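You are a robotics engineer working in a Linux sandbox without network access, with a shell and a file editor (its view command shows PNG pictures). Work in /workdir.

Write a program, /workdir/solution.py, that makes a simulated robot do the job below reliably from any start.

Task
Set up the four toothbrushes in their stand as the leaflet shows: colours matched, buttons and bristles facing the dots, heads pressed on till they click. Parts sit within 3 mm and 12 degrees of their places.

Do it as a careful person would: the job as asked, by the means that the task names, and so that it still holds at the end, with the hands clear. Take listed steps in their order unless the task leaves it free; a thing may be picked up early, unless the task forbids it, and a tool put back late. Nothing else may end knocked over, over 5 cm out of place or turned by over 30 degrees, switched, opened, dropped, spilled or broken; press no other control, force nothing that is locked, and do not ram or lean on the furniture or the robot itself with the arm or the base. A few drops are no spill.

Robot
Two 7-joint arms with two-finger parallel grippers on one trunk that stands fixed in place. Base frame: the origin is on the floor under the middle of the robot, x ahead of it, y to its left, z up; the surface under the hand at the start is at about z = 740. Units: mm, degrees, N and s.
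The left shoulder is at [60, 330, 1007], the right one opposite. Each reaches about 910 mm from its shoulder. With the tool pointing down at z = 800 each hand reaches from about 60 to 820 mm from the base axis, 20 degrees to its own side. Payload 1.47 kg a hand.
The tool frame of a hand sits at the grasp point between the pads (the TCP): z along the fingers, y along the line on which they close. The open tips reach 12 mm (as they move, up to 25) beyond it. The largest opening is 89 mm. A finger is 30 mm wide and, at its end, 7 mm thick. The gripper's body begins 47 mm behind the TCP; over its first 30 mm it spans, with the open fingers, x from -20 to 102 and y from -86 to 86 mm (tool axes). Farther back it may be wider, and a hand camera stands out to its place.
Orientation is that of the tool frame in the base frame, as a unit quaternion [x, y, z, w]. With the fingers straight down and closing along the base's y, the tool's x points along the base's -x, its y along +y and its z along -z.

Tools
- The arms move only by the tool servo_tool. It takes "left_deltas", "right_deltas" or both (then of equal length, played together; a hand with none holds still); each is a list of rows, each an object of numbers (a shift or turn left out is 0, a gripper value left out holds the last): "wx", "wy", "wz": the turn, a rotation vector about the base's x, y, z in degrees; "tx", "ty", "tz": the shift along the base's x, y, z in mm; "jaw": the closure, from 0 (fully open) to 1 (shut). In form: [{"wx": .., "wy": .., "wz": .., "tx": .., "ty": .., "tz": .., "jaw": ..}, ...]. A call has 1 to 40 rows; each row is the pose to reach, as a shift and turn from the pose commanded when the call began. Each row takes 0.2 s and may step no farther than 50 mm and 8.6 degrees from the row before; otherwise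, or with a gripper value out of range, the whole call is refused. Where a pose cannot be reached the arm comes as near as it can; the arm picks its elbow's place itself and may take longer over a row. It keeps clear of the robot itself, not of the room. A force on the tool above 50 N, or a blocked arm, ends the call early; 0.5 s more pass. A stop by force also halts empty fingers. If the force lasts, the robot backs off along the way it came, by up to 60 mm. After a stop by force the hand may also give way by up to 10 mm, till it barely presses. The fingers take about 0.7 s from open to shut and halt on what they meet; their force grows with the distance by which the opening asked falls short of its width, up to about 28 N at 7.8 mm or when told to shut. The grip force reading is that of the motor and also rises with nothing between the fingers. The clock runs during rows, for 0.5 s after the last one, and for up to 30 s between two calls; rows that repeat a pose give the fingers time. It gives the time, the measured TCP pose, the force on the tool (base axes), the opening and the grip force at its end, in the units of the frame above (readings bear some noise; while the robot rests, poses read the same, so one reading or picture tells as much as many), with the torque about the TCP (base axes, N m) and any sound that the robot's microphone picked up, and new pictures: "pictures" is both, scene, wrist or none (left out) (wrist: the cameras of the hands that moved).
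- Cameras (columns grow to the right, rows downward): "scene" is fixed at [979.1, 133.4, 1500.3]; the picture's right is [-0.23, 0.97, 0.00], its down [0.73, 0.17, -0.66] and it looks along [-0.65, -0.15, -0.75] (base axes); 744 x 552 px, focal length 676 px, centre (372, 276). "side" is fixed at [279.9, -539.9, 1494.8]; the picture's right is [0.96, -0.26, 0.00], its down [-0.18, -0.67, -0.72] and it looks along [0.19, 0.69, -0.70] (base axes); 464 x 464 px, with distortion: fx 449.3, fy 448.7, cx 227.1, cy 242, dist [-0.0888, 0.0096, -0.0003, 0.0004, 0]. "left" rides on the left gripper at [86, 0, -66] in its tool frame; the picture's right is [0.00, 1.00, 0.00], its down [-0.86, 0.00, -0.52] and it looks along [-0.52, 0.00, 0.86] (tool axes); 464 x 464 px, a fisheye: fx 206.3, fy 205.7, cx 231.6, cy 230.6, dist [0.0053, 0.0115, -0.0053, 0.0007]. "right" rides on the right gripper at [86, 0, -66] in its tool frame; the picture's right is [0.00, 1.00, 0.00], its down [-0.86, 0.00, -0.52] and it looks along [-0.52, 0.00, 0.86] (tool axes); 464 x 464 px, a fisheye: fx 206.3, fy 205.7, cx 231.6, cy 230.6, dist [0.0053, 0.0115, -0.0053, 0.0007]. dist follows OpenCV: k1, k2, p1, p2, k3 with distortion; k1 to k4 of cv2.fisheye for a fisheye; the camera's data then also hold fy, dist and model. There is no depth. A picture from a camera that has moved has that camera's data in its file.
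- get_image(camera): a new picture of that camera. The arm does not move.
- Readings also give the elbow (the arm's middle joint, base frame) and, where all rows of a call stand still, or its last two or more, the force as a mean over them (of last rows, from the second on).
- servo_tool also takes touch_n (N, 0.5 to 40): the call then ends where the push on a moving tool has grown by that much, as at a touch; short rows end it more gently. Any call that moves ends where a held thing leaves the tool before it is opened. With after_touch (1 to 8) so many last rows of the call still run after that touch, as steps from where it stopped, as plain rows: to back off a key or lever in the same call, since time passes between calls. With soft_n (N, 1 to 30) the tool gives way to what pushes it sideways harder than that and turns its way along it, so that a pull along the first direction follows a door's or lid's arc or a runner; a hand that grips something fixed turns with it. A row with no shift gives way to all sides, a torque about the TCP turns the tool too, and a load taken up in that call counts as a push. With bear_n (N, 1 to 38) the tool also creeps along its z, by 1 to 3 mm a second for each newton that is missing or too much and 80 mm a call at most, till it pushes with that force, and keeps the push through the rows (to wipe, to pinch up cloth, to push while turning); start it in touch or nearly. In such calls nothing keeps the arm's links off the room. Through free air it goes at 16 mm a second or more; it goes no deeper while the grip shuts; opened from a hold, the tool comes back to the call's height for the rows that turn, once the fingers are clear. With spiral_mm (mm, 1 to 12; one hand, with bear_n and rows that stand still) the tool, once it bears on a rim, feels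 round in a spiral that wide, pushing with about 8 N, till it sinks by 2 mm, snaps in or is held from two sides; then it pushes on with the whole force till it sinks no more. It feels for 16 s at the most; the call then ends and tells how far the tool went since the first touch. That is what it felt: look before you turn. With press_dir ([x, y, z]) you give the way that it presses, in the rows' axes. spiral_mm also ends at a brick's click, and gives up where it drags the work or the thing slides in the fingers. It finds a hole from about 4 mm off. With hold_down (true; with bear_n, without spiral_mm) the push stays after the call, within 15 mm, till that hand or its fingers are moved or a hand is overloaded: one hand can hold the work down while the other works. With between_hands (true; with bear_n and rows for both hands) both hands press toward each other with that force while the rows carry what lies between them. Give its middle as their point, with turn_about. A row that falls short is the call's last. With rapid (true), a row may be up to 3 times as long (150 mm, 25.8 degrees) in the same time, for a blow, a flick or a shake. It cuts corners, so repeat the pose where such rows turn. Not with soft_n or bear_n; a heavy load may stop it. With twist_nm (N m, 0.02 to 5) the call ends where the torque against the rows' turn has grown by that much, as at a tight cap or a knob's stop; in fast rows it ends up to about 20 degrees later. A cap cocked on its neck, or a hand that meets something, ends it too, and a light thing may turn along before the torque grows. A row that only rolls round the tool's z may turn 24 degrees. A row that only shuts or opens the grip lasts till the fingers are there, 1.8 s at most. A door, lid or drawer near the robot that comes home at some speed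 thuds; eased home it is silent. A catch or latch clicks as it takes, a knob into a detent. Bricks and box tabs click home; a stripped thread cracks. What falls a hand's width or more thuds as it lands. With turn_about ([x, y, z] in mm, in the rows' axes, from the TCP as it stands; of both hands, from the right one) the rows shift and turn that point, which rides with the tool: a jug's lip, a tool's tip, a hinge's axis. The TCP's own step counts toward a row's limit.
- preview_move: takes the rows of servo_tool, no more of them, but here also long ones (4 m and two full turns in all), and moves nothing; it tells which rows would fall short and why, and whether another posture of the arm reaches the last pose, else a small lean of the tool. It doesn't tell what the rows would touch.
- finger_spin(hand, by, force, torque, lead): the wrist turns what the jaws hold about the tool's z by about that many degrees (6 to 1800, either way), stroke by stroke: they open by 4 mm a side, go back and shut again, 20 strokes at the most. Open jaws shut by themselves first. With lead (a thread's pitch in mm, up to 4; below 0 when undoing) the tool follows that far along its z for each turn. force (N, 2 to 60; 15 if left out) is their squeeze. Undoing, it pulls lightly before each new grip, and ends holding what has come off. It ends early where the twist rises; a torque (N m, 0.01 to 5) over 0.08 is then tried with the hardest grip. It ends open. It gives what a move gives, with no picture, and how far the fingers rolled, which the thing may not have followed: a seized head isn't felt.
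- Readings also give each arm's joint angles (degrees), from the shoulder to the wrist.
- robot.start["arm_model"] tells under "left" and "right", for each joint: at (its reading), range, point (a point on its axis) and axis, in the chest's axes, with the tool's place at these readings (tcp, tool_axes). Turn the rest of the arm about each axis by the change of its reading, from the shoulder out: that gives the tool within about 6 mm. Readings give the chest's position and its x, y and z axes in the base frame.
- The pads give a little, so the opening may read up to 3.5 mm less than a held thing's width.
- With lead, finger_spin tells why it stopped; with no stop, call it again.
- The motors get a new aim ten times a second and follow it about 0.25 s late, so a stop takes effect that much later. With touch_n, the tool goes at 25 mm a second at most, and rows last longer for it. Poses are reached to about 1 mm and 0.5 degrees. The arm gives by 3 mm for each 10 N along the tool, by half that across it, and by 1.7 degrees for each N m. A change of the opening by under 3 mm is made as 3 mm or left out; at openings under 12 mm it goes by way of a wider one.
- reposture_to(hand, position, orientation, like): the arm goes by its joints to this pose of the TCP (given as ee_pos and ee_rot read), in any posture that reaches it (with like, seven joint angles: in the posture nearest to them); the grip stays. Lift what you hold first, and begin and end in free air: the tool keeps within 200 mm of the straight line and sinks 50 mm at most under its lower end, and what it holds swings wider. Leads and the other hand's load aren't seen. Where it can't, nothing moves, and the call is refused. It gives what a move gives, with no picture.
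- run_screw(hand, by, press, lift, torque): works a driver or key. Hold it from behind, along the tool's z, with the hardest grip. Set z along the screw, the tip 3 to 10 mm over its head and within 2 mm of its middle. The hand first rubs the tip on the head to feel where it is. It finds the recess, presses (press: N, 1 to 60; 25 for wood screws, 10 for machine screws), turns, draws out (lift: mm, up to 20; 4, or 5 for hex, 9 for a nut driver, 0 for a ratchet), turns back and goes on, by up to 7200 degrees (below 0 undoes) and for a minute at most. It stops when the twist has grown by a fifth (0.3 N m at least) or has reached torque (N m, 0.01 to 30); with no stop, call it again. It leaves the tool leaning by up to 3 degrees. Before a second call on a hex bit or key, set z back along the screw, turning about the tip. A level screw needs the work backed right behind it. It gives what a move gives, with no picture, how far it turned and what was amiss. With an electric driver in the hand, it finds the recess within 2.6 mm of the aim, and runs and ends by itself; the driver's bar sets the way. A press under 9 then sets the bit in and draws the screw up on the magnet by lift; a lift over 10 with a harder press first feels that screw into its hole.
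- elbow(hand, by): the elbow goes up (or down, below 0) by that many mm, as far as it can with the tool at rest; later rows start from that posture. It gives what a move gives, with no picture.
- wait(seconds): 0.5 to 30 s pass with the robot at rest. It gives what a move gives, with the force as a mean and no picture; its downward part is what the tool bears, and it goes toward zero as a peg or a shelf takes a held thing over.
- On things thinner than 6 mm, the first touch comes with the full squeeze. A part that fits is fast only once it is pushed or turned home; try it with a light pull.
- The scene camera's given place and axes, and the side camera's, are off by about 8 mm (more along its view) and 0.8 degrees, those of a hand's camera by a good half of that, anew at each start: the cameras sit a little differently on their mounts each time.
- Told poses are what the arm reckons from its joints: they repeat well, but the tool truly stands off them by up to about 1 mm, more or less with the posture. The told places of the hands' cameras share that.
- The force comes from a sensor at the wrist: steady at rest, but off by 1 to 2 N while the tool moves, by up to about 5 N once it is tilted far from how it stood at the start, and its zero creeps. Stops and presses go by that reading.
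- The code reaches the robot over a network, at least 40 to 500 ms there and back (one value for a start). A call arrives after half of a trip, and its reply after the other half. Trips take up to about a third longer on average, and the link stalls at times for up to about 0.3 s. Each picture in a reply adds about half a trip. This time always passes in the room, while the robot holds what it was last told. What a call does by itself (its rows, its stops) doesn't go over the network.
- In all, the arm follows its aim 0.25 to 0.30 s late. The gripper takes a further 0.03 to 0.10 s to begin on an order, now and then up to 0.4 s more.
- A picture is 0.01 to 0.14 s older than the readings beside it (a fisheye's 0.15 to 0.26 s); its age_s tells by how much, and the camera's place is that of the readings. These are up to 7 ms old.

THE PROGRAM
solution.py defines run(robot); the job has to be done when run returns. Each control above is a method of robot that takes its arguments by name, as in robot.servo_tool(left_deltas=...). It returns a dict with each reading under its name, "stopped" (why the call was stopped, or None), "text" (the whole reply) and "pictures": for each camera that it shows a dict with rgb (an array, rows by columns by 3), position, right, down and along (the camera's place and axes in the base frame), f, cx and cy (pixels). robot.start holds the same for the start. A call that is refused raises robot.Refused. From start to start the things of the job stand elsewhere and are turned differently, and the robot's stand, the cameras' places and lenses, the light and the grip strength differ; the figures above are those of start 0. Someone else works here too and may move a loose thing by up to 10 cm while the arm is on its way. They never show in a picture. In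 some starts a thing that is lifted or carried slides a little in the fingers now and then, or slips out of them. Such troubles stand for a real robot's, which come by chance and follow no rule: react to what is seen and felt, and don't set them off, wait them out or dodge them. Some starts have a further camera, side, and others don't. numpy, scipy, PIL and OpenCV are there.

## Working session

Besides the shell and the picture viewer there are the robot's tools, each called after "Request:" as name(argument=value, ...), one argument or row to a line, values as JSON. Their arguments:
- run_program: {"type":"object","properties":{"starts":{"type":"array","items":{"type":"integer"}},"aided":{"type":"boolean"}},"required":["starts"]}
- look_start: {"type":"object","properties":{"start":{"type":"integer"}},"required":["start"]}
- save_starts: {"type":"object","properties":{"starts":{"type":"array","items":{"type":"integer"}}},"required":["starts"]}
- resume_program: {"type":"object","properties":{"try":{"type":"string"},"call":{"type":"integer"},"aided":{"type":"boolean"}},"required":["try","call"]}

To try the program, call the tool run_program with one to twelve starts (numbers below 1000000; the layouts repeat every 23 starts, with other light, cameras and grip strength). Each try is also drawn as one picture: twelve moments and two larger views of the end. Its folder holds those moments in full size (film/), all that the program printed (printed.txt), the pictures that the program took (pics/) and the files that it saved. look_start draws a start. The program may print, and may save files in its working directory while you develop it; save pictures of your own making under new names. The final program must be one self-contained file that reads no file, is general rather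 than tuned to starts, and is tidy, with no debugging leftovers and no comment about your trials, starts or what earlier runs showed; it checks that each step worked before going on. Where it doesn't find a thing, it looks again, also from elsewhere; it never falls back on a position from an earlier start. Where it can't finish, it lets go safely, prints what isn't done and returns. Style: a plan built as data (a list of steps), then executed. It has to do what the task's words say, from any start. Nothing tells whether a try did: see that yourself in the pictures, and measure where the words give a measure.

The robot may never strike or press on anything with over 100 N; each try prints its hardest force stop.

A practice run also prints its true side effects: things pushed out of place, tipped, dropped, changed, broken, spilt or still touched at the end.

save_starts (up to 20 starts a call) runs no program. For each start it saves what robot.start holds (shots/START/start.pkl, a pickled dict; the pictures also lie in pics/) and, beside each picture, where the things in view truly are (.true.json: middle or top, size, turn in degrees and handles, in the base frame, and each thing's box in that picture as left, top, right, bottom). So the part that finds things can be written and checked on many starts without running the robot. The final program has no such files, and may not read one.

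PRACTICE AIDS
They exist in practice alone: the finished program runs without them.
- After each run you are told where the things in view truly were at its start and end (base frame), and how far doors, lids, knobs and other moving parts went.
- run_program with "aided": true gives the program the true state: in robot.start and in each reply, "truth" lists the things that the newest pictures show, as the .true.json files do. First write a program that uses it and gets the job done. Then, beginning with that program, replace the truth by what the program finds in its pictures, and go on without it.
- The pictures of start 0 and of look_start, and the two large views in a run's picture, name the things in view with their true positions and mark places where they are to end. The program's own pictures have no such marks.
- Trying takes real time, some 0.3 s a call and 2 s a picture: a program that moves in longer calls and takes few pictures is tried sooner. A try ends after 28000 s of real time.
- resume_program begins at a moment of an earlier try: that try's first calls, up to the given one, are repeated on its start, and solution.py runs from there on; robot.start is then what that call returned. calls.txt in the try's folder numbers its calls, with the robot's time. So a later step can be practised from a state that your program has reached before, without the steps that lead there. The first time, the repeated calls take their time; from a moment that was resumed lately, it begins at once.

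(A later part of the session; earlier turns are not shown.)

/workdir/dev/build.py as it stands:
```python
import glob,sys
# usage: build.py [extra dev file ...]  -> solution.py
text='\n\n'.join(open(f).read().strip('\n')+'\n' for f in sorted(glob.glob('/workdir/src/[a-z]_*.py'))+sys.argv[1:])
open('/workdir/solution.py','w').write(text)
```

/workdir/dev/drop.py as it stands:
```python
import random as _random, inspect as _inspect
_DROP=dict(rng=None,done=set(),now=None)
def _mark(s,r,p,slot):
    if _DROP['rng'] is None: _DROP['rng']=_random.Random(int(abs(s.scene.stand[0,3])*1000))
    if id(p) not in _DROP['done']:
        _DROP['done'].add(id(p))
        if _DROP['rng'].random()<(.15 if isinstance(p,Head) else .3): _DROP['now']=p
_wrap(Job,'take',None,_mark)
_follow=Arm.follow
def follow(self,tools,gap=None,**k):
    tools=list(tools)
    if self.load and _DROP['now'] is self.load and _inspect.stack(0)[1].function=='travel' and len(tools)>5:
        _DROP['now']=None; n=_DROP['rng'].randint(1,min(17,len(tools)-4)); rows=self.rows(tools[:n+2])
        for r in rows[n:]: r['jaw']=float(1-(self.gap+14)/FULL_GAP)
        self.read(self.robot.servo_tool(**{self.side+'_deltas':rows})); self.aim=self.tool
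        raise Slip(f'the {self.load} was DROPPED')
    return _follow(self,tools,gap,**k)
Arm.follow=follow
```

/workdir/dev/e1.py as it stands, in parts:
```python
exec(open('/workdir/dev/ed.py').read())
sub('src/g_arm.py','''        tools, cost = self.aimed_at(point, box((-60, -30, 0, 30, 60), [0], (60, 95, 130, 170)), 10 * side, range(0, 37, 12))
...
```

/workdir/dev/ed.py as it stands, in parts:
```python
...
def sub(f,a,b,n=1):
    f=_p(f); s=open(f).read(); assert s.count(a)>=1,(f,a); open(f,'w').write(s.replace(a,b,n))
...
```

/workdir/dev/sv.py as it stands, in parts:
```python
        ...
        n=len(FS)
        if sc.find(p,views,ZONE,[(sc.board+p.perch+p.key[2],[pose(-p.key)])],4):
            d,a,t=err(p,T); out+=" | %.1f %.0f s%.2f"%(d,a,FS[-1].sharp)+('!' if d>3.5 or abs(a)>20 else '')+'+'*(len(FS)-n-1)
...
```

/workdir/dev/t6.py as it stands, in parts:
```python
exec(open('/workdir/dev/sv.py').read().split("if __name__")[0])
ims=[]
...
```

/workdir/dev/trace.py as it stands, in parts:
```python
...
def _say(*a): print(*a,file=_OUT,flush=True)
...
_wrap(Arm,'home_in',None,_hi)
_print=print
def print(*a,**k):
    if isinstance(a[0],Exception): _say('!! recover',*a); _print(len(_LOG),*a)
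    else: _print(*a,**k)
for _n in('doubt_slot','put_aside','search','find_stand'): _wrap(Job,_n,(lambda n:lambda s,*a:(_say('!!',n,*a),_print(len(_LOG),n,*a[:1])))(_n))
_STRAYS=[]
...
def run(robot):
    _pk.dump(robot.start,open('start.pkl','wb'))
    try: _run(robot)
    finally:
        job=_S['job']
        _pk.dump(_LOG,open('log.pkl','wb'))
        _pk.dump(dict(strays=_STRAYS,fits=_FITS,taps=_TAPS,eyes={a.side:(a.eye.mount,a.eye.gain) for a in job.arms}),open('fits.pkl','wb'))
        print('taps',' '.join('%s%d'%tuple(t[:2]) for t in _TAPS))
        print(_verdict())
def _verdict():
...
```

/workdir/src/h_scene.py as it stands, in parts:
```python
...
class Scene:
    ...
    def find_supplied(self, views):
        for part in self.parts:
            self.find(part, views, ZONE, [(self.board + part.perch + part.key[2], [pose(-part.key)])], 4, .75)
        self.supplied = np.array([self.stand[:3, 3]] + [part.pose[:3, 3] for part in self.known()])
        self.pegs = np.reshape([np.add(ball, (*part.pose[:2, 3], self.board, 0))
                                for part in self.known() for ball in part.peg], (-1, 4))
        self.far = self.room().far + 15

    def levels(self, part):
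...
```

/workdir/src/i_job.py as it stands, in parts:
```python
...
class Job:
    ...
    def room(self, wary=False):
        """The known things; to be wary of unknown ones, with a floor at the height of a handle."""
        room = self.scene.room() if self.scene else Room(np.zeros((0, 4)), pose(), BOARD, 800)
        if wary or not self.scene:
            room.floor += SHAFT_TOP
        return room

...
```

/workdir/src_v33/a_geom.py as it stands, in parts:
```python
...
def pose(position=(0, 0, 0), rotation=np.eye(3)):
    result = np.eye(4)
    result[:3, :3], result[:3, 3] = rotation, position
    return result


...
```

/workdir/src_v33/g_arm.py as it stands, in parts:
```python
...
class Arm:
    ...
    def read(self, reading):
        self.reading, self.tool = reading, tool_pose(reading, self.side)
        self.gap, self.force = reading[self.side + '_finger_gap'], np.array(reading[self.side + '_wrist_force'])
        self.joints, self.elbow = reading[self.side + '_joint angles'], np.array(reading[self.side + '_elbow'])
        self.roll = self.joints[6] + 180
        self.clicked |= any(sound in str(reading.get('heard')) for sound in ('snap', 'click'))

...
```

```bash
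cd /workdir && cat dev/ed.py && python3 - <<'E'
exec(open('dev/ed.py').read())
sub('h_scene',"        self.far = self.room().far + 15\n","        self.far = max(self.room().far + 15, self.supplied[:, 0].mean() + 160)\n")
sub('dev/sv.py',"[pose(-p.key)])],4):","[pose(-p.key)])],4,.75):")
sub('dev/trace.py',"_say('!! recover',*a); _print(len(_LOG),*a)","_say('!! recover',*a); _EV.append('%d:%s'%(len(_LOG),str(a[0]).replace('the ','').replace(' has','').replace(' in fingers','').replace('not where it was','moved').replace('brings','')[:34]))")
sub('dev/trace.py',"_print=print\n","_print=print; _EV=[]\n")
sub('dev/trace.py',"(_say('!!',n,*a),_print(len(_LOG),n,*a[:1]))","(_say('!!',n,*a),_EV.append(n[:5]))")
sub('dev/trace.py',"'search','find_stand')","'search','find_stand','draw_out')")
sub('dev/trace.py',"        print('taps',' '.join('%s%d'%tuple(t[:2]) for t in _TAPS))\n","        print('; '.join(_EV)[:900]); print('taps',''.join('%x'%min(15,t[1]) for t in _TAPS))\n")
E
ls runs | tail -30; (python3 dev/h8.py 2>&1 | grep -c RELAY; python3 dev/h8.py 0 1 2 | cut -c1-400) & python3 dev/fallplan.py ring 60 2; wait
```

```text
def _p(f): return '/workdir/'+(f if '/' in f else 'src/%s.py'%f)
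def sub(f,a,b,n=1):
    f=_p(f); s=open(f).read(); assert s.count(a)>=1,(f,a); open(f,'w').write(s.replace(a,b,n))
def between(f,a,b,new):
    f=_p(f); s=open(f).read(); i=s.index(a); j=s.index(b,i) if b else len(s); open(f,'w').write(s[:i]+new+s[j:])
019_start25
020_start42
021_start46
021_start47
021_start48
021_start49
021_start50
021_start51
021_start52
021_start53
021_start54
021_start55
021_start56
021_start57
022_start58
022_start59
022_start60
022_start61
022_start62
022_start63
022_start64
022_start65
023_start66
023_start67
023_start68
023_start69
023_start70
023_start71
023_start72
023_start73
0
ring {'seat': 38, 'drag seat': 3, 'later drag seat': 3, 'later none(no take)': 14, 'later seat': 2} 16.181342363357544
0: [r-7,35,178]l90/0 [l-17,46,198]l90/0 [l18,48,217]l90/0 [l-2,41,192]l90/0 l135/8 l15/0 l255/0 l210/0 [l3,35,177]l30/0[l3,61,80] [l13,47,171]l150/8[l-8,60,80] [l-2,47,171]l30/16[l-10,61,80] [l3,47,171]r330/8[r6,61,81]
1: [l3,34,178]r90/24 [l-22,45,198]l270/24 [l13,48,217]l270/16 [l-7,34,178]l0/0 r255/16 r300/16 r195/8 r90/0 [l2,43,171]r330/16[r17,80!!,81] [r-7,47,172]r330/16[r-13,70!!,81] [l-7,47,171]l30/24!12[r2,70!!,81] [l-2,34,178]l30/16[l-0,49,171]
2: [l-4,35,177]l180/8 [l-14,45,198]l180/8 [r0,40,218]l90/8 [l1,35,177]l90/0 r285/16 r315/8 r135/0 r120/16 [l6,35,177]l195/16[l-13,54,80] [l1,47,171]l210/16[l-15,53,80] [l6,47,171]r330/8[r15,67!!,81] [r2,47,172]l30/16[r14,66!!,81]
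```

View /workdir/v/ring.png

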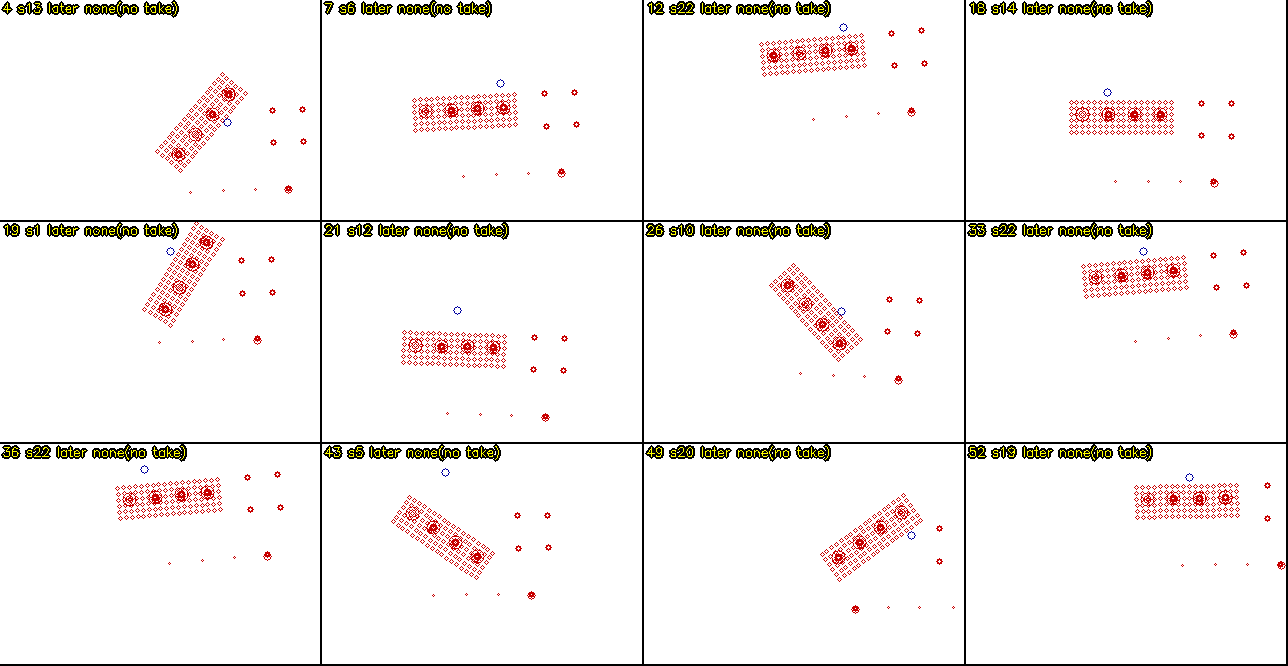

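```bash
cd /workdir && (python3 dev/sv.py HaRiHe 021_start46 021_start48 021_start50 021_start52 021_start54 021_start56 022_start58 022_start60 022_start62 023_start67 > /tmp/a.txt 2>&1 &  python3 dev/sv.py HaRiHe 021_start47 021_start49 021_start51 021_start53 021_start55 021_start57 022_start59 023_start69 023_start72 023_start73 > /tmp/b.txt 2>&1; wait); cat /tmp/a.txt /tmp/b.txt | sed 's/ s0\.[0-9]*//g'
```

```text
021_start46  | 1.3 1 | 1.2 -1 | 0.5 3 | 1.6 1 | 2.9 -0 | 0.8 -0 | 3.6 -0! | 0.8 -0 | 1.8 -3 | 1.0 -0 | 1.8 -3 | 2.0 2 19s
021_start48  | 0.3 -0 | 1.1 2 | 0.1 0 | 0.8 1 | 1.4 -0 | 3.7 -0! | 1.1 -0 | 1.7 -0 | 2.1 -0 | 2.5 -1 | 2.2 -2 | 1.8 -1 19s
021_start50  | 0.9 2 | 0.9 3 | 0.2 2 | 0.6 1 | 1.7 -0 | 2.9 -0 | 0.5 -0 | 1.6 -0 | 2.2 2 | 1.6 -2 | 1.6 -1 | 1.4 -2 19s
021_start52  | 1.2 1 | 1.4 1 | 0.6 1 | 1.0 0 | 0.6 -0 | 2.3 -0 | 1.2 -0 | 0.9 -0 | 1.8 -1 | 1.6 -1 | 1.9 4 | 1.9 2 19s
021_start54  | 0.7 1 | 0.7 -1 | 0.6 2 | 0.8 0 | 5.5 -0! | 5.4 -0! | 2.4 -0 | 0.5 -0 | 2.2 -2 | 2.0 0 | 2.6 -4 | 2.3 -0 20s
021_start56  | 0.4 1 | 0.9 3 | 0.8 1 | 1.0 0 | 2.7 -0 | 4.6 -0! | 2.7 -0 | 0.7 -0 | 2.6 -5 | 2.7 -3 | 2.3 -4 | 3.0 -1 19s
022_start58  | 0.7 1 | 0.5 2 | 0.8 3 | 0.8 1 | 1.4 -0 | 3.8 -0! | 1.7 -0 | 1.4 -0 | 2.7 -2 | 2.7 1 | 2.2 -1 | 3.0 -2 20s
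022_start60  | 0.1 2 | 0.4 -2 | 0.4 3 | 1.0 2 | 1.6 -0 | 2.6 -0 | 0.1 -0 | 1.1 -0 | 2.3 -5 | 2.0 -4 | 1.9 0 | 2.6 -1 19s
022_start62  | 0.3 1 | 0.3 -4 | 0.1 2 | 0.7 0 | 2.2 0 | 3.9 -0! | 2.3 -0 | 1.2 -0 | 1.9 -3 | 1.9 -2 | 1.9 -1 | 1.7 -2 19s
023_start67  | 0.7 2 | 0.4 1 | 0.3 1 | 0.9 -0 | 0.3 -0 | 0.4 -0 | 0.9 -0 | 1.7 -0 | 1.8 -2 | 2.6 -1 | 2.5 -3 | 2.9 1 18s
021_start47  | 0.8 1 | 0.7 -0 | 0.6 2 | 0.5 1 | 0.1 -0 | 3.3 -0 | 0.3 -0 | 0.8 -0 | 2.6 -0 | 1.6 1 | 2.1 -3 | 2.0 -1 19s
021_start49  | 0.4 1 | 0.5 4 | 0.6 2 | 1.0 0 | 3.8 -0! | 4.6 -0! | 2.8 -0 | 1.6 -0 | 2.4 -1 | 2.1 -4 | 2.3 -3 | 2.9 -4 19s
021_start51  | 0.4 1 | 0.1 -3 | 0.6 3 | 1.0 -1 | 2.5 -0 | 2.3 -0 | 1.8 0 | 0.3 -0 | 1.8 1 | 1.8 -4 | 2.7 -5 | 2.0 -1 19s
021_start53  | 0.5 1 | 0.5 -1 | 0.8 2 | 0.6 -0 | 3.7 -0! | 3.9 -0! | 1.9 -0 | 0.9 -0 | 1.7 -2 | 2.3 -3 | 2.2 -4 | 2.1 1 19s
021_start55  | 0.9 1 | 0.1 0 | 0.8 2 | 1.0 1 | 1.9 -0 | 3.5 -0! | 2.0 -0 | 0.9 -0 | 2.0 -0 | 2.3 -3 | 1.9 2 | 1.8 -4 20s
021_start57  | 0.8 0 | 0.6 2 | 0.5 3 | 0.2 -0 | 1.9 -0 | 2.8 -0 | 1.1 -0 | 1.0 -0 | 2.7 -1 | 1.9 -1 | 2.6 1 | 2.3 -3 20s
022_start59  | 0.9 1 | 0.5 0 | 0.3 1 | 0.6 1 | 0.4 -0 | 1.8 -0 | 0.7 -0 | 1.3 -0 | 1.8 -3 | 2.0 -0 | 1.7 -2+ | 2.2 1+ 22s
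023_start69  | 0.3 3 | 1.3 4 | 0.6 3 | 1.0 1 | 2.5 -0 | 3.8 -0! | 2.2 -0 | 1.3 -0 | 2.0 -3 | 1.9 -4 | 2.0 -0 | 3.1 -3 20s
023_start72  | 1.1 1 | 0.9 2 | 0.7 1 | 1.0 1 | 2.7 -0 | 5.2 -0! | 1.2 -0 | 0.6 -0 | 2.3 1 | 2.1 -6 | 2.3 0 | 1.6 -1 19s
023_start73  | 1.0 2 | 0.6 3 | 0.7 2 | 0.8 1 | 1.3 -0 | 3.2 -0 | 0.7 -0 | 2.1 -0 | 1.5 -3 | 1.6 -2 | 1.8 1 | 1.0 1 19s
```

```bash
cd /workdir && cp -r src src_v34 && python3 dev/build.py dev/trace.py dev/drop.py && cat dev/o.sh dev/pic.py
```

```text
#!/bin/bash
# usage: o.sh run from to  (call numbers)
grep -v identify /workdir/runs/$1/out.txt | sed -E 's/\((right|left) hand\): the force on the tool changed by as much as ?a?/TOUCH/; s/ +/ /g; s/true (yellow|green|pink|blue) toothb[a-z]*/true \1/; s/new brush head/head/; s/toothbrush sta/stand/; s/ marker r[a-z]*//' | awk -v a=$2 -v b=$3 '/^[0-9]/{n=$1} n>=a && n<=b' | cut -c1-170
# pic.py run cols scale call...  : montage of raw pictures by call number
exec(open('/workdir/dev/lib.py').read())
R=Run(sys.argv[1]); cols=int(sys.argv[2]); sc=float(sys.argv[3]); ims=[]
for c in map(int,sys.argv[4:]):
    o=R.L[c-1][1]
    for s,p in o['pictures'].items(): ims.append(label(cv2.resize(p['rgb'],None,fx=sc,fy=sc,interpolation=cv2.INTER_CUBIC if sc>1 else cv2.INTER_AREA),f'{c}{s[0]}'))
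sheet(ims,cols)
```

Request:
run_program(
  starts=[74,75,76,77,78,79],
  aided=true,
)

```text
start 74: the program ran to its end; ended at 2764 s after 712 calls; force stops 0; side effects: brush green was dropped, not set down; brush yellow was dropped, not set down; brush pink was dropped, not set down; picture: runs/024_start74/film.png
truly, at the start (base frame, mm): toothbrush stand middle [613.0, 78.0, 770.0], turned -124.0 degrees; blue toothbrush handle middle [509.0, 212.0, 818.0], turned -64.0 degrees; blue marker ring middle [658.0, -131.0, 764.0], turned -89.0 degrees; pink toothbrush handle middle [663.0, 299.0, 818.0], turned -119.0 degrees; pink marker ring middle [593.0, -132.0, 764.0], turned -89.0 degrees; green toothbrush handle middle [599.0, 243.0, 818.0], turned -89.0 degrees; green marker ring middle [657.0, -71.0, 764.0], turned -89.0 degrees; yellow toothbrush handle middle [533.0, 297.0, 818.0], turned -39.0 degrees; yellow marker ring middle [592.0, -72.0, 764.0], turned -89.0 degrees; new brush head middle [498.0, 97.0, 789.0], turned -89.0 degrees; new brush head middle [499.0, 31.0, 789.0], turned -54.0 degrees; new brush head middle [500.0, -32.0, 789.0], turned -114.0 degrees; new brush head middle [500.0, -98.0, 789.0], turned -74.0 degrees; grey work board middle [581.0, 78.0, 753.0], turned -89.0 degrees
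truly, at the end (base frame, mm): toothbrush stand middle [613.0, 78.0, 770.0], turned -124.0 degrees; blue toothbrush handle middle [661.0, 139.0, 828.0], turned -124.0 degrees; blue marker ring middle [659.0, 54.0, 756.0], turned -28.0 degrees; pink toothbrush handle middle [632.0, 97.0, 828.0], turned -126.0 degrees; pink marker ring middle [613.0, -9.0, 756.0], turned -65.0 degrees; green toothbrush handle middle [603.0, 53.0, 828.0], turned -125.0 degrees; green marker ring middle [603.0, 53.0, 870.0], turned -108.0 degrees; yellow toothbrush handle middle [574.0, 10.0, 828.0], turned -124.0 degrees; yellow marker ring middle [574.0, 10.0, 870.0], turned 41.0 degrees; new brush head middle [498.0, 97.0, 789.0], turned -89.0 degrees; new brush head middle [499.0, 31.0, 789.0], turned -54.0 degrees; new brush head middle [572.0, 12.0, 911.0], turned -126.0 degrees; new brush head middle [602.0, 55.0, 911.0], turned -125.0 degrees; boat funnel middle [595.0, 635.0, 762.0], turned -90.0 degrees; funnel crown middle [515.0, 711.0, 746.0], turned -90.0 degrees; boat funnel middle [595.0, 690.0, 762.0], turned -90.0 degrees
not done: put ring blue
not done: put ring pink
not done: put head blue
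not done: face head blue
not done: click head blue
not done: put head pink
not done: face head pink
not done: click head pink
38:pink handle was DROPPED; searc; searc; 105:green handle was DROPPED; searc; searc; 162:yellow handle was DROPPED; searc; 207:blue ring was DROPPED; searc; draw_; 221:no grasp  blue ring to its place; searc; draw_; 232:no grasp  blue ring to its place; searc; draw_; 252:no grasp  blue ring to its place; searc; draw_; 263:no grasp  blue ring to its place; searc; 276:blue ring is not between fingers; searc; draw_; 290:no grasp  blue ring to its place; 298:pink ring was DROPPED; searc; draw_; 311:no grasp  pink ring to its place; searc; draw_; 321:no grasp  pink ring to its place; searc; draw_; 333:no grasp  pink ring to its place; searc; 343:pink ring cannot be got at; searc; draw_; 357:no grasp  pink ring to its place; searc; draw_; 369:no grasp  pink ring to its place; 376:green ring was DROPPED; searc; 402:yellow ring was DROPPED; searc; searc; draw_; 504:no grasp  blue ring to its pl
taps 11111111
yaws b0 p-2 g-1 y0 n-2 n-1

start 75: the program ran to its end; ended at 1751 s after 570 calls; force stops 0; side effects: none; picture: runs/024_start75/film.png
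truly, at the start (base frame, mm): toothbrush stand middle [575.0, 34.0, 770.0], turned -87.0 degrees; blue toothbrush handle middle [453.0, 153.0, 818.0], turned -62.0 degrees; blue marker ring middle [616.0, -184.0, 764.0], turned -87.0 degrees; pink toothbrush handle middle [604.0, 246.0, 818.0], turned -117.0 degrees; pink marker ring middle [551.0, -188.0, 764.0], turned -87.0 degrees; green toothbrush handle middle [542.0, 187.0, 818.0], turned -87.0 degrees; green marker ring middle [613.0, -125.0, 764.0], turned -87.0 degrees; yellow toothbrush handle middle [474.0, 239.0, 818.0], turned -37.0 degrees; yellow marker ring middle [548.0, -128.0, 764.0], turned -87.0 degrees; new brush head middle [447.0, 37.0, 789.0], turned -87.0 degrees; new brush head middle [451.0, -29.0, 789.0], turned -52.0 degrees; new brush head middle [454.0, -92.0, 789.0], turned -112.0 degrees; new brush head middle [457.0, -158.0, 789.0], turned -72.0 degrees; grey work board middle [530.0, 22.0, 753.0], turned -87.0 degrees
truly, at the end (base frame, mm): toothbrush stand middle [575.0, 34.0, 770.0], turned -87.0 degrees; blue toothbrush handle middle [577.0, 112.0, 828.0], turned -83.0 degrees; blue marker ring middle [577.0, 112.0, 870.0], turned 32.0 degrees; pink toothbrush handle middle [580.0, 60.0, 828.0], turned -94.0 degrees; pink marker ring middle [580.0, 60.0, 870.0], turned 80.0 degrees; green toothbrush handle middle [582.0, 8.0, 828.0], turned -88.0 degrees; green marker ring middle [583.0, 8.0, 870.0], turned 72.0 degrees; yellow toothbrush handle middle [585.0, -44.0, 828.0], turned -86.0 degrees; yellow marker ring middle [585.0, -44.0, 870.0], turned 37.0 degrees; new brush head middle [575.0, 112.0, 911.0], turned -86.0 degrees; new brush head middle [578.0,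 59.0, 911.0], turned -83.0 degrees; new brush head middle [580.0, 8.0, 911.0], turned -83.0 degrees; new brush head middle [583.0, -44.0, 911.0], turned -86.0 degrees; boat funnel middle [545.0, 685.0, 762.0], turned -90.0 degrees
38:green handle was DROPPED; searc; searc; 88:green handle slipped; searc; searc; 141:pink handle slipped; 230:blue ring was DROPPED; searc; draw_; 237:no grasp  blue ring to its place; searc; 256:blue ring cannot be got at; searc; draw_; 266:no grasp  blue ring to its place; searc; 337:teal head was DROPPED; searc; 353:teal head was DROPPED; put_a; 361:teal head is moved; searc; put_a; 471:teal head does not go on; searc
taps 1111121111e21
yaws b4 p-7 g-1 y1 n1 n4 n4 n1

start 76: the program ran to its end; ended at 1522 s after 466 calls; force stops 0; side effects: none; picture: runs/024_start76/film.png
truly, at the start (base frame, mm): toothbrush stand middle [693.0, -34.0, 770.0], turned -85.0 degrees; blue toothbrush handle middle [567.0, 80.0, 818.0], turned -60.0 degrees; blue marker ring middle [743.0, -250.0, 764.0], turned -85.0 degrees; pink toothbrush handle middle [713.0, 179.0, 818.0], turned -115.0 degrees; pink marker ring middle [679.0, -256.0, 764.0], turned -85.0 degrees; green toothbrush handle middle [654.0, 118.0, 818.0], turned -85.0 degrees; green marker ring middle [738.0, -190.0, 764.0], turned -85.0 degrees; yellow toothbrush handle middle [584.0, 167.0, 818.0], turned -35.0 degrees; yellow marker ring middle [673.0, -196.0, 764.0], turned -85.0 degrees; new brush head middle [566.0, -35.0, 789.0], turned -85.0 degrees; new brush head middle [572.0, -101.0, 789.0], turned -50.0 degrees; new brush head middle [578.0, -164.0, 789.0], turned -110.0 degrees; new brush head middle [584.0, -230.0, 789.0], turned -70.0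 degrees; grey work board middle [649.0, -48.0, 753.0], turned -85.0 degrees
truly, at the end (base frame, mm): toothbrush stand middle [693.0, -34.0, 770.0], turned -85.0 degrees; blue toothbrush handle middle [692.0, 45.0, 828.0], turned -86.0 degrees; blue marker ring middle [692.0, 45.0, 870.0], turned -20.0 degrees; pink toothbrush handle middle [697.0, -7.0, 828.0], turned -86.0 degrees; pink marker ring middle [697.0, -7.0, 870.0], turned -55.0 degrees; green toothbrush handle middle [702.0, -59.0, 828.0], turned -83.0 degrees; green marker ring middle [702.0, -59.0, 870.0], turned -100.0 degrees; yellow toothbrush handle middle [707.0, -111.0, 828.0], turned -84.0 degrees; yellow marker ring middle [707.0, -111.0, 870.0], turned 121.0 degrees; new brush head middle [690.0, 44.0, 911.0], turned -86.0 degrees; new brush head middle [696.0, -9.0, 918.0], turned -6.0 degrees; new brush head middle [705.0, -111.0, 911.0], turned -85.0 degrees; new brush head middle [700.0, -59.0, 911.0], turned -84.0 degrees; boat funnel middle [645.0, 535.0, 762.0], turned -90.0 degrees; boat funnel middle [645.0, 590.0, 762.0], turned -90.0 degrees
not done: face head pink
not done: click head pink
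41:green handle was DROPPED; searc; searc; 73:green handle slipped; 74:right arm did not get through; searc; 121:pink handle was DROPPED; searc; 164:yellow ring was DROPPED; searc; 207:pink ring was DROPPED; searc; draw_; 214:no grasp  pink ring to its place; searc; draw_; 220:no grasp  pink ring to its place; searc; draw_; 226:no grasp  pink ring to its place; searc; draw_; 232:no grasp  pink ring to its place; searc; draw_; 238:no grasp  pink ring to its place; searc; draw_; 244:no grasp  pink ring to its place; 344:teal head was DROPPED; searc; searc; 434:no grasp turns teal head; 436:no grasp turns teal head; 438:no grasp turns teal head; 440:no grasp turns teal head; 442:no grasp turns teal head; 444:no grasp turns teal head; 446:no grasp turns teal head; 448:no grasp turns teal head; 450:no grasp turns teal head; 452:no grasp turns teal head; 454:no grasp turns teal head; 456:no gr
taps 111111111111
yaws b-1 p-1 g2 y1 n-1 n79 n0 n1

start 77: the program ran to its end; ended at 1180 s after 362 calls; force stops 1, the hardest at 50 N; side effects: none; picture: runs/024_start77/film.png
truly, at the start (base frame, mm): toothbrush stand middle [636.0, -7.0, 770.0], turned -85.0 degrees; blue toothbrush handle middle [510.0, 106.0, 818.0], turned -60.0 degrees; blue marker ring middle [686.0, -224.0, 764.0], turned -85.0 degrees; pink toothbrush handle middle [656.0, 205.0, 818.0], turned -115.0 degrees; pink marker ring middle [622.0, -230.0, 764.0], turned -85.0 degrees; green toothbrush handle middle [597.0, 145.0, 818.0], turned -85.0 degrees; green marker ring middle [681.0, -164.0, 764.0], turned -85.0 degrees; yellow toothbrush handle middle [527.0, 193.0, 818.0], turned -35.0 degrees; yellow marker ring middle [616.0, -170.0, 764.0], turned -85.0 degrees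; new brush head middle [508.0, -9.0, 789.0], turned -85.0 degrees; new brush head middle [515.0, -75.0, 789.0], turned -50.0 degrees; new brush head middle [521.0, -138.0, 789.0], turned -110.0 degrees; new brush head middle [527.0, -204.0, 789.0], turned -70.0 degrees; grey work board middle [592.0, -22.0, 753.0], turned -85.0 degrees
truly, at the end (base frame, mm): toothbrush stand middle [636.0, -8.0, 770.0], turned -85.0 degrees; blue toothbrush handle middle [635.0, 70.0, 828.0], turned -85.0 degrees; blue marker ring middle [674.0, -127.0, 756.0], turned -50.0 degrees; pink toothbrush handle middle [640.0, 19.0, 828.0], turned -84.0 degrees; pink marker ring middle [639.0, 19.0, 870.0], turned 27.0 degrees; green toothbrush handle middle [645.0, -33.0, 828.0], turned -86.0 degrees; green marker ring middle [645.0, -33.0, 870.0], turned 160.0 degrees; yellow toothbrush handle middle [650.0, -84.0, 828.0], turned -84.0 degrees; yellow marker ring middle [650.0, -85.0, 870.0], turned 40.0 degrees; new brush head middle [508.0, -9.0, 789.0], turned -85.0 degrees; new brush head middle [638.0, 18.0, 911.0], turned -87.0 degrees; new brush head middle [648.0, -85.0, 911.0], turned -85.0 degrees; new brush head middle [642.0, -33.0, 911.0], turned -86.0 degrees; boat funnel middle [595.0, 585.0, 762.0], turned -90.0 degrees; boat funnel middle [595.0, 640.0, 762.0], turned -90.0 degrees
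not done: put ring blue
not done: put head blue
not done: face head blue
not done: click head blue
40:green handle was DROPPED; searc; 144:blue ring was DROPPED; searc; draw_; 152:no grasp  blue ring to its place; searc; 163:blue ring cannot be got at; searc; draw_; 172:no grasp  blue ring to its place; searc; draw_; 179:no grasp  blue ring to its place; searc; draw_; 187:no grasp  blue ring to its place; searc; draw_; 195:no grasp  blue ring to its place; searc; draw_; 311:no grasp  blue ring to its place; searc; draw_; 317:no grasp  blue ring to its place; searc; draw_; 323:no grasp  blue ring to its place; searc; draw_; 329:no grasp  blue ring to its place; searc; draw_; 335:no grasp  blue ring to its place; searc; draw_; 341:no grasp  blue ring to its place; searc; draw_; 348:no grasp  blue ring to its place; searc; draw_; 354:no grasp  blue ring to its place; searc; draw_; 360:no grasp  blue ring to its place
taps 1111111111
yaws b0 p1 g-1 y1 n-2 n0 n-1

start 78: the program ran to its end; ended at 3515 s after 895 calls; force stops 1, the hardest at 50 N; side effects: none; picture: runs/024_start78/film.png
truly, at the start (base frame, mm): toothbrush stand middle [558.0, 78.0, 770.0], turned -92.0 degrees; blue toothbrush handle middle [448.0, 207.0, 818.0], turned -67.0 degrees; blue marker ring middle [580.0, -143.0, 764.0], turned -92.0 degrees; pink toothbrush handle middle [605.0, 287.0, 818.0], turned -122.0 degrees; pink marker ring middle [515.0, -140.0, 764.0], turned -92.0 degrees; green toothbrush handle middle [539.0, 234.0, 818.0], turned -92.0 degrees; green marker ring middle [582.0, -83.0, 764.0], turned -92.0 degrees; yellow toothbrush handle middle [476.0, 291.0, 818.0], turned -42.0 degrees; yellow marker ring middle [517.0, -80.0, 764.0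], turned -92.0 degrees; new brush head middle [431.0, 93.0, 789.0], turned -92.0 degrees; new brush head middle [429.0, 27.0, 789.0], turned -57.0 degrees; new brush head middle [427.0, -36.0, 789.0], turned -117.0 degrees; new brush head middle [425.0, -103.0, 789.0], turned -77.0 degrees; grey work board middle [513.0, 70.0, 753.0], turned -92.0 degrees
truly, at the end (base frame, mm): toothbrush stand middle [558.0, 78.0, 770.0], turned -92.0 degrees; blue toothbrush handle middle [567.0, 156.0, 828.0], turned -93.0 degrees; blue marker ring middle [576.0, -41.0, 756.0], turned -43.0 degrees; pink toothbrush handle middle [565.0, 104.0, 828.0], turned -90.0 degrees; pink marker ring middle [565.0, 104.0, 870.0], turned 76.0 degrees; green toothbrush handle middle [564.0, 52.0, 828.0], turned -95.0 degrees; green marker ring middle [564.0, 52.0, 870.0], turned -77.0 degrees; yellow toothbrush handle middle [561.0, 0.0, 828.0], turned -93.0 degrees; yellow marker ring middle [561.0, 0.0, 870.0], turned -141.0 degrees; new brush head middle [587.0, -390.0, 748.0], turned 125.0 degrees; new brush head middle [562.0, 52.0, 911.0], turned -94.0 degrees; new brush head middle [563.0, 104.0, 911.0], turned -93.0 degrees; new brush head middle [494.0, 69.0, 759.0], turned 179.0 degrees; boat funnel middle [495.0, 635.0, 762.0], turned -90.0 degrees; boat funnel middle [495.0, 690.0, 762.0], turned -90.0 degrees; funnel crown middle [415.0, 711.0, 746.0], turned -90.0 degrees
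not done: put ring blue
not done: put head blue
not done: face head blue
not done: click head blue
not done: put head yellow
not done: face head yellow
not done: click head yellow
38:pink handle was DROPPED; searc; 105:blue ring was DROPPED; searc; draw_; 112:no grasp  blue ring to its place; searc; draw_; 118:no grasp  blue ring to its place; searc; draw_; 124:no grasp  blue ring to its place; searc; draw_; 131:no grasp  blue ring to its place; searc; draw_; 137:no grasp  blue ring to its place; searc; draw_; 143:no grasp  blue ring to its place; 163:green ring was DROPPED; searc; 190:yellow ring was DROPPED; searc; 221:teal head was DROPPED; searc; 321:teal head was DROPPED; 328:teal head is moved; searc; draw_; 355:no grasp  teal head to its place; searc; searc; draw_; 386:no grasp  teal head to its place; searc; searc; draw_; 423:no grasp  teal head to its place; searc; searc; draw_; 458:no grasp  teal head to its place; searc; searc; draw_; 493:no grasp  teal head to its place; searc; draw_; 509:no grasp  blue ring to its place; searc; draw_; 516:no grasp  bl
taps 111111121
yaws b-1 p2 g-3 y-1 n-2 n-1

start 79: the program ran to its end; ended at 1527 s after 443 calls; force stops 0; side effects: none; picture: runs/024_start79/film.png
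truly, at the start (base frame, mm): toothbrush stand middle [619.0, -24.0, 770.0], turned 42.0 degrees; blue toothbrush handle middle [515.0, 122.0, 818.0], turned -68.0 degrees; blue marker ring middle [643.0, -230.0, 764.0], turned -93.0 degrees; pink toothbrush handle middle [674.0, 199.0, 818.0], turned -123.0 degrees; pink marker ring middle [578.0, -227.0, 764.0], turned -93.0 degrees; green toothbrush handle middle [607.0, 147.0, 818.0], turned -93.0 degrees; green marker ring middle [646.0, -170.0, 764.0], turned -93.0 degrees; yellow toothbrush handle middle [545.0, 205.0, 818.0], turned -43.0 degrees; yellow marker ring middle [581.0, -167.0, 764.0], turned -93.0 degrees; new brush head middle [497.0, 7.0, 789.0], turned -93.0 degrees; new brush head middle [494.0, -59.0, 789.0], turned -58.0 degrees; new brush head middle [491.0, -121.0, 789.0], turned -118.0 degrees; new brush head middle [487.0, -188.0, 789.0], turned -78.0 degrees; grey work board middle [578.0, -17.0, 753.0], turned -93.0 degrees
truly, at the end (base frame, mm): toothbrush stand middle [619.0, -24.0, 770.0], turned 42.0 degrees; blue toothbrush handle middle [557.0, -71.0, 828.0], turned 40.0 degrees; blue marker ring middle [557.0, -72.0, 870.0], turned -155.0 degrees; pink toothbrush handle middle [596.0, -37.0, 828.0], turned 41.0 degrees; pink marker ring middle [596.0, -36.0, 870.0], turned 164.0 degrees; green toothbrush handle middle [635.0, -2.0, 828.0], turned 41.0 degrees; green marker ring middle [635.0, -2.0, 870.0], turned 88.0 degrees; yellow toothbrush handle middle [673.0, 33.0, 828.0], turned 42.0 degrees; yellow marker ring middle [614.0, -86.0, 756.0], turned -107.0 degrees; new brush head middle [636.0, -4.0, 911.0], turned 42.0 degrees; new brush head middle [513.0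, -101.0, 760.0], turned -177.0 degrees; new brush head middle [598.0, -38.0, 911.0], turned 40.0 degrees; new brush head middle [559.0, -73.0, 911.0], turned 44.0 degrees; boat funnel middle [595.0, 585.0, 762.0], turned -90.0 degrees; funnel crown middle [515.0, 661.0, 746.0], turned -90.0 degrees; boat funnel middle [595.0, 640.0, 762.0], turned -90.0 degrees
not done: put ring yellow
not done: put head yellow
not done: face head yellow
not done: click head yellow
37:green handle was DROPPED; searc; doubt; find_; 103:yellow ring was DROPPED; searc; draw_; 114:no grasp  yellow ring to its place; searc; draw_; 123:no grasp  yellow ring to its place; searc; draw_; 133:no grasp  yellow ring to its place; searc; draw_; 154:no grasp  yellow ring to its place; searc; draw_; 160:no grasp  yellow ring to its place; searc; draw_; 165:no grasp  yellow ring to its place; 172:green ring was DROPPED; searc; 265:teal head was DROPPED; searc; searc; draw_; 350:no grasp  yellow ring to its place; searc; draw_; 358:no grasp  yellow ring to its place; searc; draw_; 364:no grasp  yellow ring to its place; searc; draw_; 383:no grasp  yellow ring to its place; searc; draw_; 392:no grasp  yellow ring to its place; searc; draw_; 400:no grasp  yellow ring to its place; searc; draw_; 413:no grasp  yellow ring to its place; searc; draw_; 433:no grasp  yellow ring to its pla
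taps 1111111111
yaws b-2 p-1 g-1 y0 n0 n-2 n2
```

```bash
cd /workdir && grep -l "slipped" runs/*/out.txt | wc -l; ls runs | wc -l; for f in $(grep -l "slipped" runs/*/out.txt); do grep -v identify $f | awk -v f=$(basename $(dirname $f)) '/^== take/{tk=$3" "$4; n=0; closed=0} /^[0-9]+ [lr] t/{ last=$0; if ($0 ~ /held/ && !closed){closed=1; n=0; t0=substr($3,2)}; n++ } /!! recover.*slipped/{split(last,a," "); match(last,/held \[[^]]*\]/); h=substr(last,RSTART,RLENGTH); match(last,/ g[0-9.]+\/[0-9]+/); print f, tk, "call+" n, "dt", substr(a[3],2)-t0, a[4], substr(last,RSTART,RLENGTH), h}'; done
```

```text
10
94
015_start3 yellow handle call+1 dt 0 take/put  g4.8/26 held [530.6 291.3 787.4]
015_start3 yellow handle call+2 dt 2 travel/line_up  g0.0/20 held [547.9 272.6 908.4]
015_start3 pink ring call+2 dt 2 travel/line_up  g0.0/23 held [576.0 -60.3 907.6]
016_start39 pink handle call+2 dt 2 travel/line_up  g0.0/23 held [640.1 176.8 855.5]
016_start39 green ring call+1 dt 0 take/put  g17.9/0 held [607.4 -164.7 799.8]
016_start42 yellow handle call+2 dt 2 travel/line_up  g0.0/23 held [626.5 -14.3 866.9]
016_start43 blue handle call+1 dt 0 take/put  g4.8/27 held [483.0 11.6 786.9]
016_start44 blue ring call+2 dt 2 travel/line_up  g0.0/22 held [583.7 -242.4 862.1]
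016_start45 pink handle call+1 dt 0 take/put  g4.8/26 held [711.8 195.4 787.0]
021_start50 green handle call+1 dt 0 take  g4.8/26 held [573.0 108.2 785.9]
023_start70 pink handle call+2 dt 2 travel/line_up  g0.0/22 held [708.4 106.1 799.4]
024_start75 green handle call+2 dt 2 travel/line_up  g0.0/23 held [458.8 212.5 886.1]
024_start75 pink handle call+1 dt 0 take  g4.9/26 held [603.3 245.1 788.0]
024_start76 green handle call+1 dt 0 take  g21.6/1 held [684.1 107.6 799.0]
```

```bash
cd /workdir && for s in 74 75 77 79; do echo == $s; grep -v identify runs/024_start$s/out.txt | grep -E "stray .* ring 3|draw_out |DROPPED|grasp . |cannot|between" | grep -v "^!! draw_out" | sed -E 's/true [a-z]+ marker r[a-z]*//; s/ +/ /g' | awk '/stray/{if($0!=l)print; l=$0; next} /home_in|shift/{next} {print}' | grep -v -E "handle|head" | cut -c1-130 | head -24; done
```

```text
== 74
!! recover the blue ring was DROPPED
 stray blue ring 3 [658 52 755] lean 35 [659 53] yaw-119 tilt0 z[752 760]
216 r t871 travel/draw_out [658.0 39.2 814.8 30.1 0.1 -179.8] F[-1.3 0.6 -1.5] g0.0/21 
220 r t878 draw_out [657.7 39.4 782.7 30.0 -0.0 -179.6] F[-2.3 -0.1 1.6] g0.0/22 
221 r t881 draw_out [658.3 15.8 780.7 30.1 0.1 -179.8] F[-1.1 0.7 -1.4] g0.0/22 
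 stray blue ring 3 [659 52 755] lean 39 [659 53] yaw-117 tilt0 z[752 760]
229 r t920 travel/draw_out [659.4 40.6 817.0 29.9 -0.0 179.9] F[-1.0 0.5 -1.3] g0.0/20 
 stray blue ring 3 [636 153 798] lean 78 [659 53] yaw-117 tilt0 z[752 760]
 stray blue ring 3 [657 52 756] lean 38 [659 53] yaw-117 tilt0 z[752 760]
247 r t1002 travel/draw_out [658.2 40.3 814.4 30.1 -0.1 -179.9] F[-1.4 0.9 -0.9] g0.0/23 
251 r t1009 draw_out [658.1 41.4 782.8 30.2 -0.2 -179.9] F[-2.4 0.2 1.9] g0.0/22 
252 r t1012 draw_out [658.0 16.8 780.7 30.1 -0.2 -179.9] F[-1.7 0.7 -0.9] g0.0/22 
 stray blue ring 3 [659 53 755] lean 37 [659 54] yaw-118 tilt0 z[752 760]
260 r t1050 travel/draw_out [659.1 40.5 817.9 30.0 0.5 179.8] F[-1.5 0.7 -0.9] g0.0/19 
 stray blue ring 3 [635 153 800] lean 68 [659 54] yaw-118 tilt0 z[752 760]
!! recover the blue ring is not between the fingers
 stray blue ring 3 [658 53 755] lean 41 [659 54] yaw-118 tilt0 z[752 760]
286 r t1159 travel/draw_out [399.2 -429.6 1059.4 -0.1 -0.2 -70.3] F[-1.5 0.8 -0.6] g49.7/0 
287 r t1165 travel/draw_out [658.1 40.7 819.0 30.1 -0.1 -179.8] F[-1.5 0.4 -1.0] g0.0/22 
!! recover the pink ring was DROPPED
 stray pink ring 3 [614 -14 755] lean 0 [615 -13] yaw-150 tilt0 z[752 760]
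308 r t1243 travel/draw_out [619.3 -19.3 815.9 21.2 21.5 -135.1] F[-1.3 1.4 -1.2] g0.0/21 
 stray pink ring 3 [615 -14 753] lean 38 [615 -13] yaw-150 tilt0 z[752 760]
318 r t1290 travel/draw_out [619.2 -19.6 815.1 21.5 21.2 -135.2] F[-1.2 0.9 -1.0] g0.0/23 
== 75
!! recover the blue ring was DROPPED
 stray blue ring 3 [711 48 752] lean 86 [718 47] yaw-160 tilt0 z[740 748]
 stray blue ring 3 [552 107 797] lean 80 [579 60] yaw-5 tilt0 z[866 874]
 stray blue ring 3 [712 44 748] lean 92 [718 47] yaw-160 tilt0 z[740 748]
!! recover the blue ring cannot be got at
 stray blue ring 3 [718 45 745] lean 0 [718 47] yaw-160 tilt0 z[740 748]
 stray blue ring 3 [552 108 797] lean 81 [579 60] yaw-5 tilt0 z[866 874]
 stray blue ring 3 [715 45 746] lean 40 [718 47] yaw-160 tilt0 z[740 748]
== 77
!! recover the blue ring was DROPPED
 stray blue ring 3 [674 -127 756] lean 0 [674 -127] yaw-140 tilt0 z[752 760]
 stray blue ring 3 [673 -127 756] lean 0 [674 -127] yaw-140 tilt0 z[752 760]
!! recover the blue ring cannot be got at
 stray blue ring 3 [673 -125 759] lean 35 [674 -127] yaw-140 tilt0 z[752 760]
 stray blue ring 3 [675 -128 751] lean 37 [674 -127] yaw-140 tilt0 z[752 760]
 stray blue ring 3 [675 -128 750] lean 41 [674 -127] yaw-140 tilt0 z[752 760]
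 stray blue ring 3 [675 -128 752] lean 39 [674 -127] yaw-140 tilt0 z[752 760]
 stray blue ring 3 [673 -127 755] lean 38 [674 -127] yaw-140 tilt0 z[752 760]
 stray blue ring 3 [673 -126 756] lean 0 [674 -127] yaw-140 tilt0 z[752 760]
 stray blue ring 3 [673 -127 755] lean 39 [674 -127] yaw-140 tilt0 z[752 760]
 stray blue ring 3 [673 -127 755] lean 38 [674 -127] yaw-140 tilt0 z[752 760]
 stray blue ring 3 [673 -127 755] lean 39 [674 -127] yaw-140 tilt0 z[752 760]
 stray blue ring 3 [674 -129 750] lean 40 [674 -127] yaw-140 tilt0 z[752 760]
 stray blue ring 3 [673 -127 755] lean 38 [674 -127] yaw-140 tilt0 z[752 760]
 stray blue ring 3 [673 -127 756] lean 39 [674 -127] yaw-140 tilt0 z[752 760]
 stray blue ring 3 [673 -127 754] lean 37 [674 -127] yaw-140 tilt0 z[752 760]
== 79
!! recover the yellow ring was DROPPED
 stray yellow ring 3 [614 -87 763] lean 38 true yellow marker [615 -86] yaw162 tilt0 z[752 760]
111 r t392 travel/draw_out [622.8 -94.6 815.8 21.1 21.0 -135.5] F[-1.0 0.4 1.3] g0.0/20 
 stray yellow ring 3 none
 stray yellow ring 3 [798 -14 798] lean 89 true yellow marker [615 -86] yaw162 tilt0 z[752 760]
 stray yellow ring 3 [617 -88 751] lean 88 true yellow marker [615 -86] yaw162 tilt0 z[752 760]
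130 r t473 travel/draw_out [623.2 -93.9 819.2 20.9 21.0 -135.4] F[-0.9 0.5 1.4] g0.0/23 
 stray yellow ring 3 none
 stray yellow ring 3 [796 -13 797] lean 38 true yellow marker [615 -86] yaw162 tilt0 z[752 760]
 stray yellow ring 3 [618 -86 748] lean 41 true yellow marker [615 -86] yaw162 tilt0 z[752 760]
149 r t554 travel/draw_out [623.2 -94.7 815.6 21.1 21.1 -135.6] F[-1.2 0.5 1.3] g0.0/20 
153 r t561 draw_out [623.9 -95.0 782.7 21.1 21.0 -135.5] F[-1.4 0.3 4.3] g0.0/19 
154 r t563 draw_out [639.9 -112.4 780.7 21.1 21.1 -135.6] F[-1.1 0.7 1.0] g0.0/20 
 stray yellow ring 3 [792 -14 810] lean 49 true yellow marker [614 -86] yaw163 tilt0 z[752 760]
 stray yellow ring 3 [688 14 797] lean 85 true yellow marker [614 -86] yaw163 tilt0 z[752 760]
!! recover the green ring was DROPPED
 stray green ring 3 [640 -73 750] lean 89 [638 -69] yaw155 tilt180 z[752 760]
 stray yellow ring 3 [688 16 798] lean 90 [635 -2] yaw-2 tilt180 z[866 874]
 stray yellow ring 3 none
 stray yellow ring 3 [797 -13 799] lean 41 [635 -2] yaw-2 tilt180 z[866 874]
 stray yellow ring 3 [688 14 798] lean 78 [635 -2] yaw-2 tilt180 z[866 874]
 stray yellow ring 3 none
 stray yellow ring 3 [797 -13 799] lean 40 [635 -2] yaw-2 tilt180 z[866 874]
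 stray yellow ring 3 [615 -88 753] lean 40 true yellow marker [614 -87] yaw163 tilt0 z[752 760]
```

```bash
cd /workdir && bash dev/o.sh 024_start75 231 275 | grep -v -E "look_at|search" | cut -c1-150
```

```text
231 r t819 tighten/recover [583.4 44.0 949.6 2.7 -4.5 -159.8] F[1.0 -0.2 -0.5] g0.0/23 
 stray blue ring 3 [711 48 752] lean 86 true blue [718 47] yaw-160 tilt0 z[740 748]
235 r t837 travel/use [399.4 -429.1 1060.3 0.3 -0.0 -70.5] F[1.2 -0.2 -0.8] g88.8/0 
236 l t841 travel/look_from [701.2 85.1 844.2 -4.8 -11.4 75.1] F[-0.1 -0.5 0.6] g50.0/0 
237 l t847 travel/look_from [693.2 55.6 844.5 -4.8 -10.9 -134.6] F[-0.2 -0.3 0.7] g50.0/0 
 stray blue ring 5 [718 47 745] lean 0 true blue [718 47] yaw-160 tilt0 z[740 748]
== take blue ring slot 0
!! draw_out blue ring
!! recover no grasp brings the blue ring to its place
238 l t857 recover [693.2 56.1 905.5 -4.8 -10.9 -134.6] F[0.1 -0.6 0.3] g50.0/0 
 stray blue ring 3 [552 107 797] lean 80 true pink [579 60] yaw-5 tilt0 z[866 874]
243 l t878 travel/look_from [526.6 91.5 926.8 -0.2 -0.3 30.3] F[0.0 -0.7 0.5] g49.7/0 
244 l t883 travel/look_from [527.9 111.8 943.7 -3.4 -8.1 165.3] F[-0.3 -0.6 0.5] g50.0/0 
245 l t886 travel/look_from [527.4 117.7 923.7 -5.0 -10.7 -149.9] F[-0.2 -0.5 0.7] g49.7/0 
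 stray blue ring 5 none
 stray blue ring 3 [712 44 748] lean 92 true blue [718 47] yaw-160 tilt0 z[740 748]
250 l t908 travel/look_from [715.1 30.6 846.0 -4.5 -11.1 135.4] F[-0.1 -0.6 0.5] g49.7/0 
251 l t913 travel/look_from [688.1 54.2 874.5 -4.9 -10.7 -119.7] F[-0.2 -0.4 0.7] g49.7/0 
 stray blue ring 5 [718 47 745] lean 0 true blue [718 47] yaw-160 tilt0 z[740 748]
== take blue ring slot 0
 grasp right cost 41 tilt 24 at [-4 -4 7] final
252 l t920 travel/use [474.8 332.0 1032.1 -1.3 -2.9 114.7] F[-0.4 0.1 0.4] g49.7/0 
253 l t923 travel/use [399.6 429.6 1059.5 0.0 -0.3 70.3] F[-0.1 -0.7 0.4] g49.7/0 
254 r t928 travel/close_on [713.6 47.4 829.5 1.3 -24.2 -177.0] F[0.8 -0.1 -1.0] g26.7/0 
 measure RING [718.8 45.9 741.1] yaw138 lean0.0 d[-1.0 0.3 0.5][0.0 0.0 0.0] m0.80 s0.94 true blue [718 47] yaw-160 tilt0 z[740 748]
255 r t930 close_on/take [714.2 46.6 822.2 1.3 -24.2 -177.0] F[0.7 0.1 -0.5] g26.7/0 
256 r t933 close_on/take [714.2 46.6 780.5 1.1 -24.5 -177.1] F[1.1 0.0 -1.1] g26.7/0 TOUCH 
!! recover the blue ring cannot be got at
257 r t934 recover/run [714.1 46.7 781.2 1.2 -24.6 -177.1] F[0.7 -0.1 -0.9] g35.9/0 
258 r t936 recover [714.8 46.7 841.9 1.2 -24.5 -177.1] F[0.7 0.0 -1.0] g35.9/0 
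 stray blue ring 3 [718 45 745] lean 0 true blue [718 47] yaw-160 tilt0 z[740 748]
262 r t955 travel/use [400.4 -430.0 1061.4 -0.0 0.2 -70.0] F[1.0 -0.1 -0.9] g88.8/0 
263 l t957 travel/look_from [399.8 429.1 1059.1 0.0 -0.3 70.3] F[-0.3 -0.6 0.7] g49.7/0 
264 l t962 travel/look_from [655.6 106.2 896.0 -4.1 -9.5 -142.0] F[0.0 -0.3 1.0] g49.7/0 
265 l t964 travel/look_from [693.3 55.9 871.9 -4.7 -11.1 -120.0] F[-0.2 -0.6 0.6] g49.7/0 
266 l t969 travel/look_from [714.2 27.1 842.8 -4.8 -11.0 120.0] F[-0.2 -0.6 0.9] g49.7/0 
 stray blue ring 5 [718 46 745] lean 0 true blue [718 47] yaw-160 tilt0 z[740 748]
== take blue ring slot 0
!! draw_out blue ring
!! recover no grasp brings the blue ring to its place
267 l t980 recover [714.9 27.9 903.4 -4.8 -11.0 119.9] F[0.1 -0.7 0.8] g49.7/0 
 stray blue ring 3 [552 108 797] lean 81 true pink [579 60] yaw-5 tilt0 z[866 874]
271 l t996 travel/look_from [527.1 93.0 927.1 -0.1 -0.0 29.9] F[-0.1 -0.6 0.6] g49.7/0 
272 l t1002 travel/look_from [563.9 137.8 946.7 -0.1 0.0 169.8] F[-0.3 -0.7 0.6] g49.7/0 
273 l t1005 travel/look_from [582.2 159.8 926.9 -0.2 -0.1 -120.3] F[-0.2 -0.5 0.5] g49.7/0 
 stray blue ring 5 none
```

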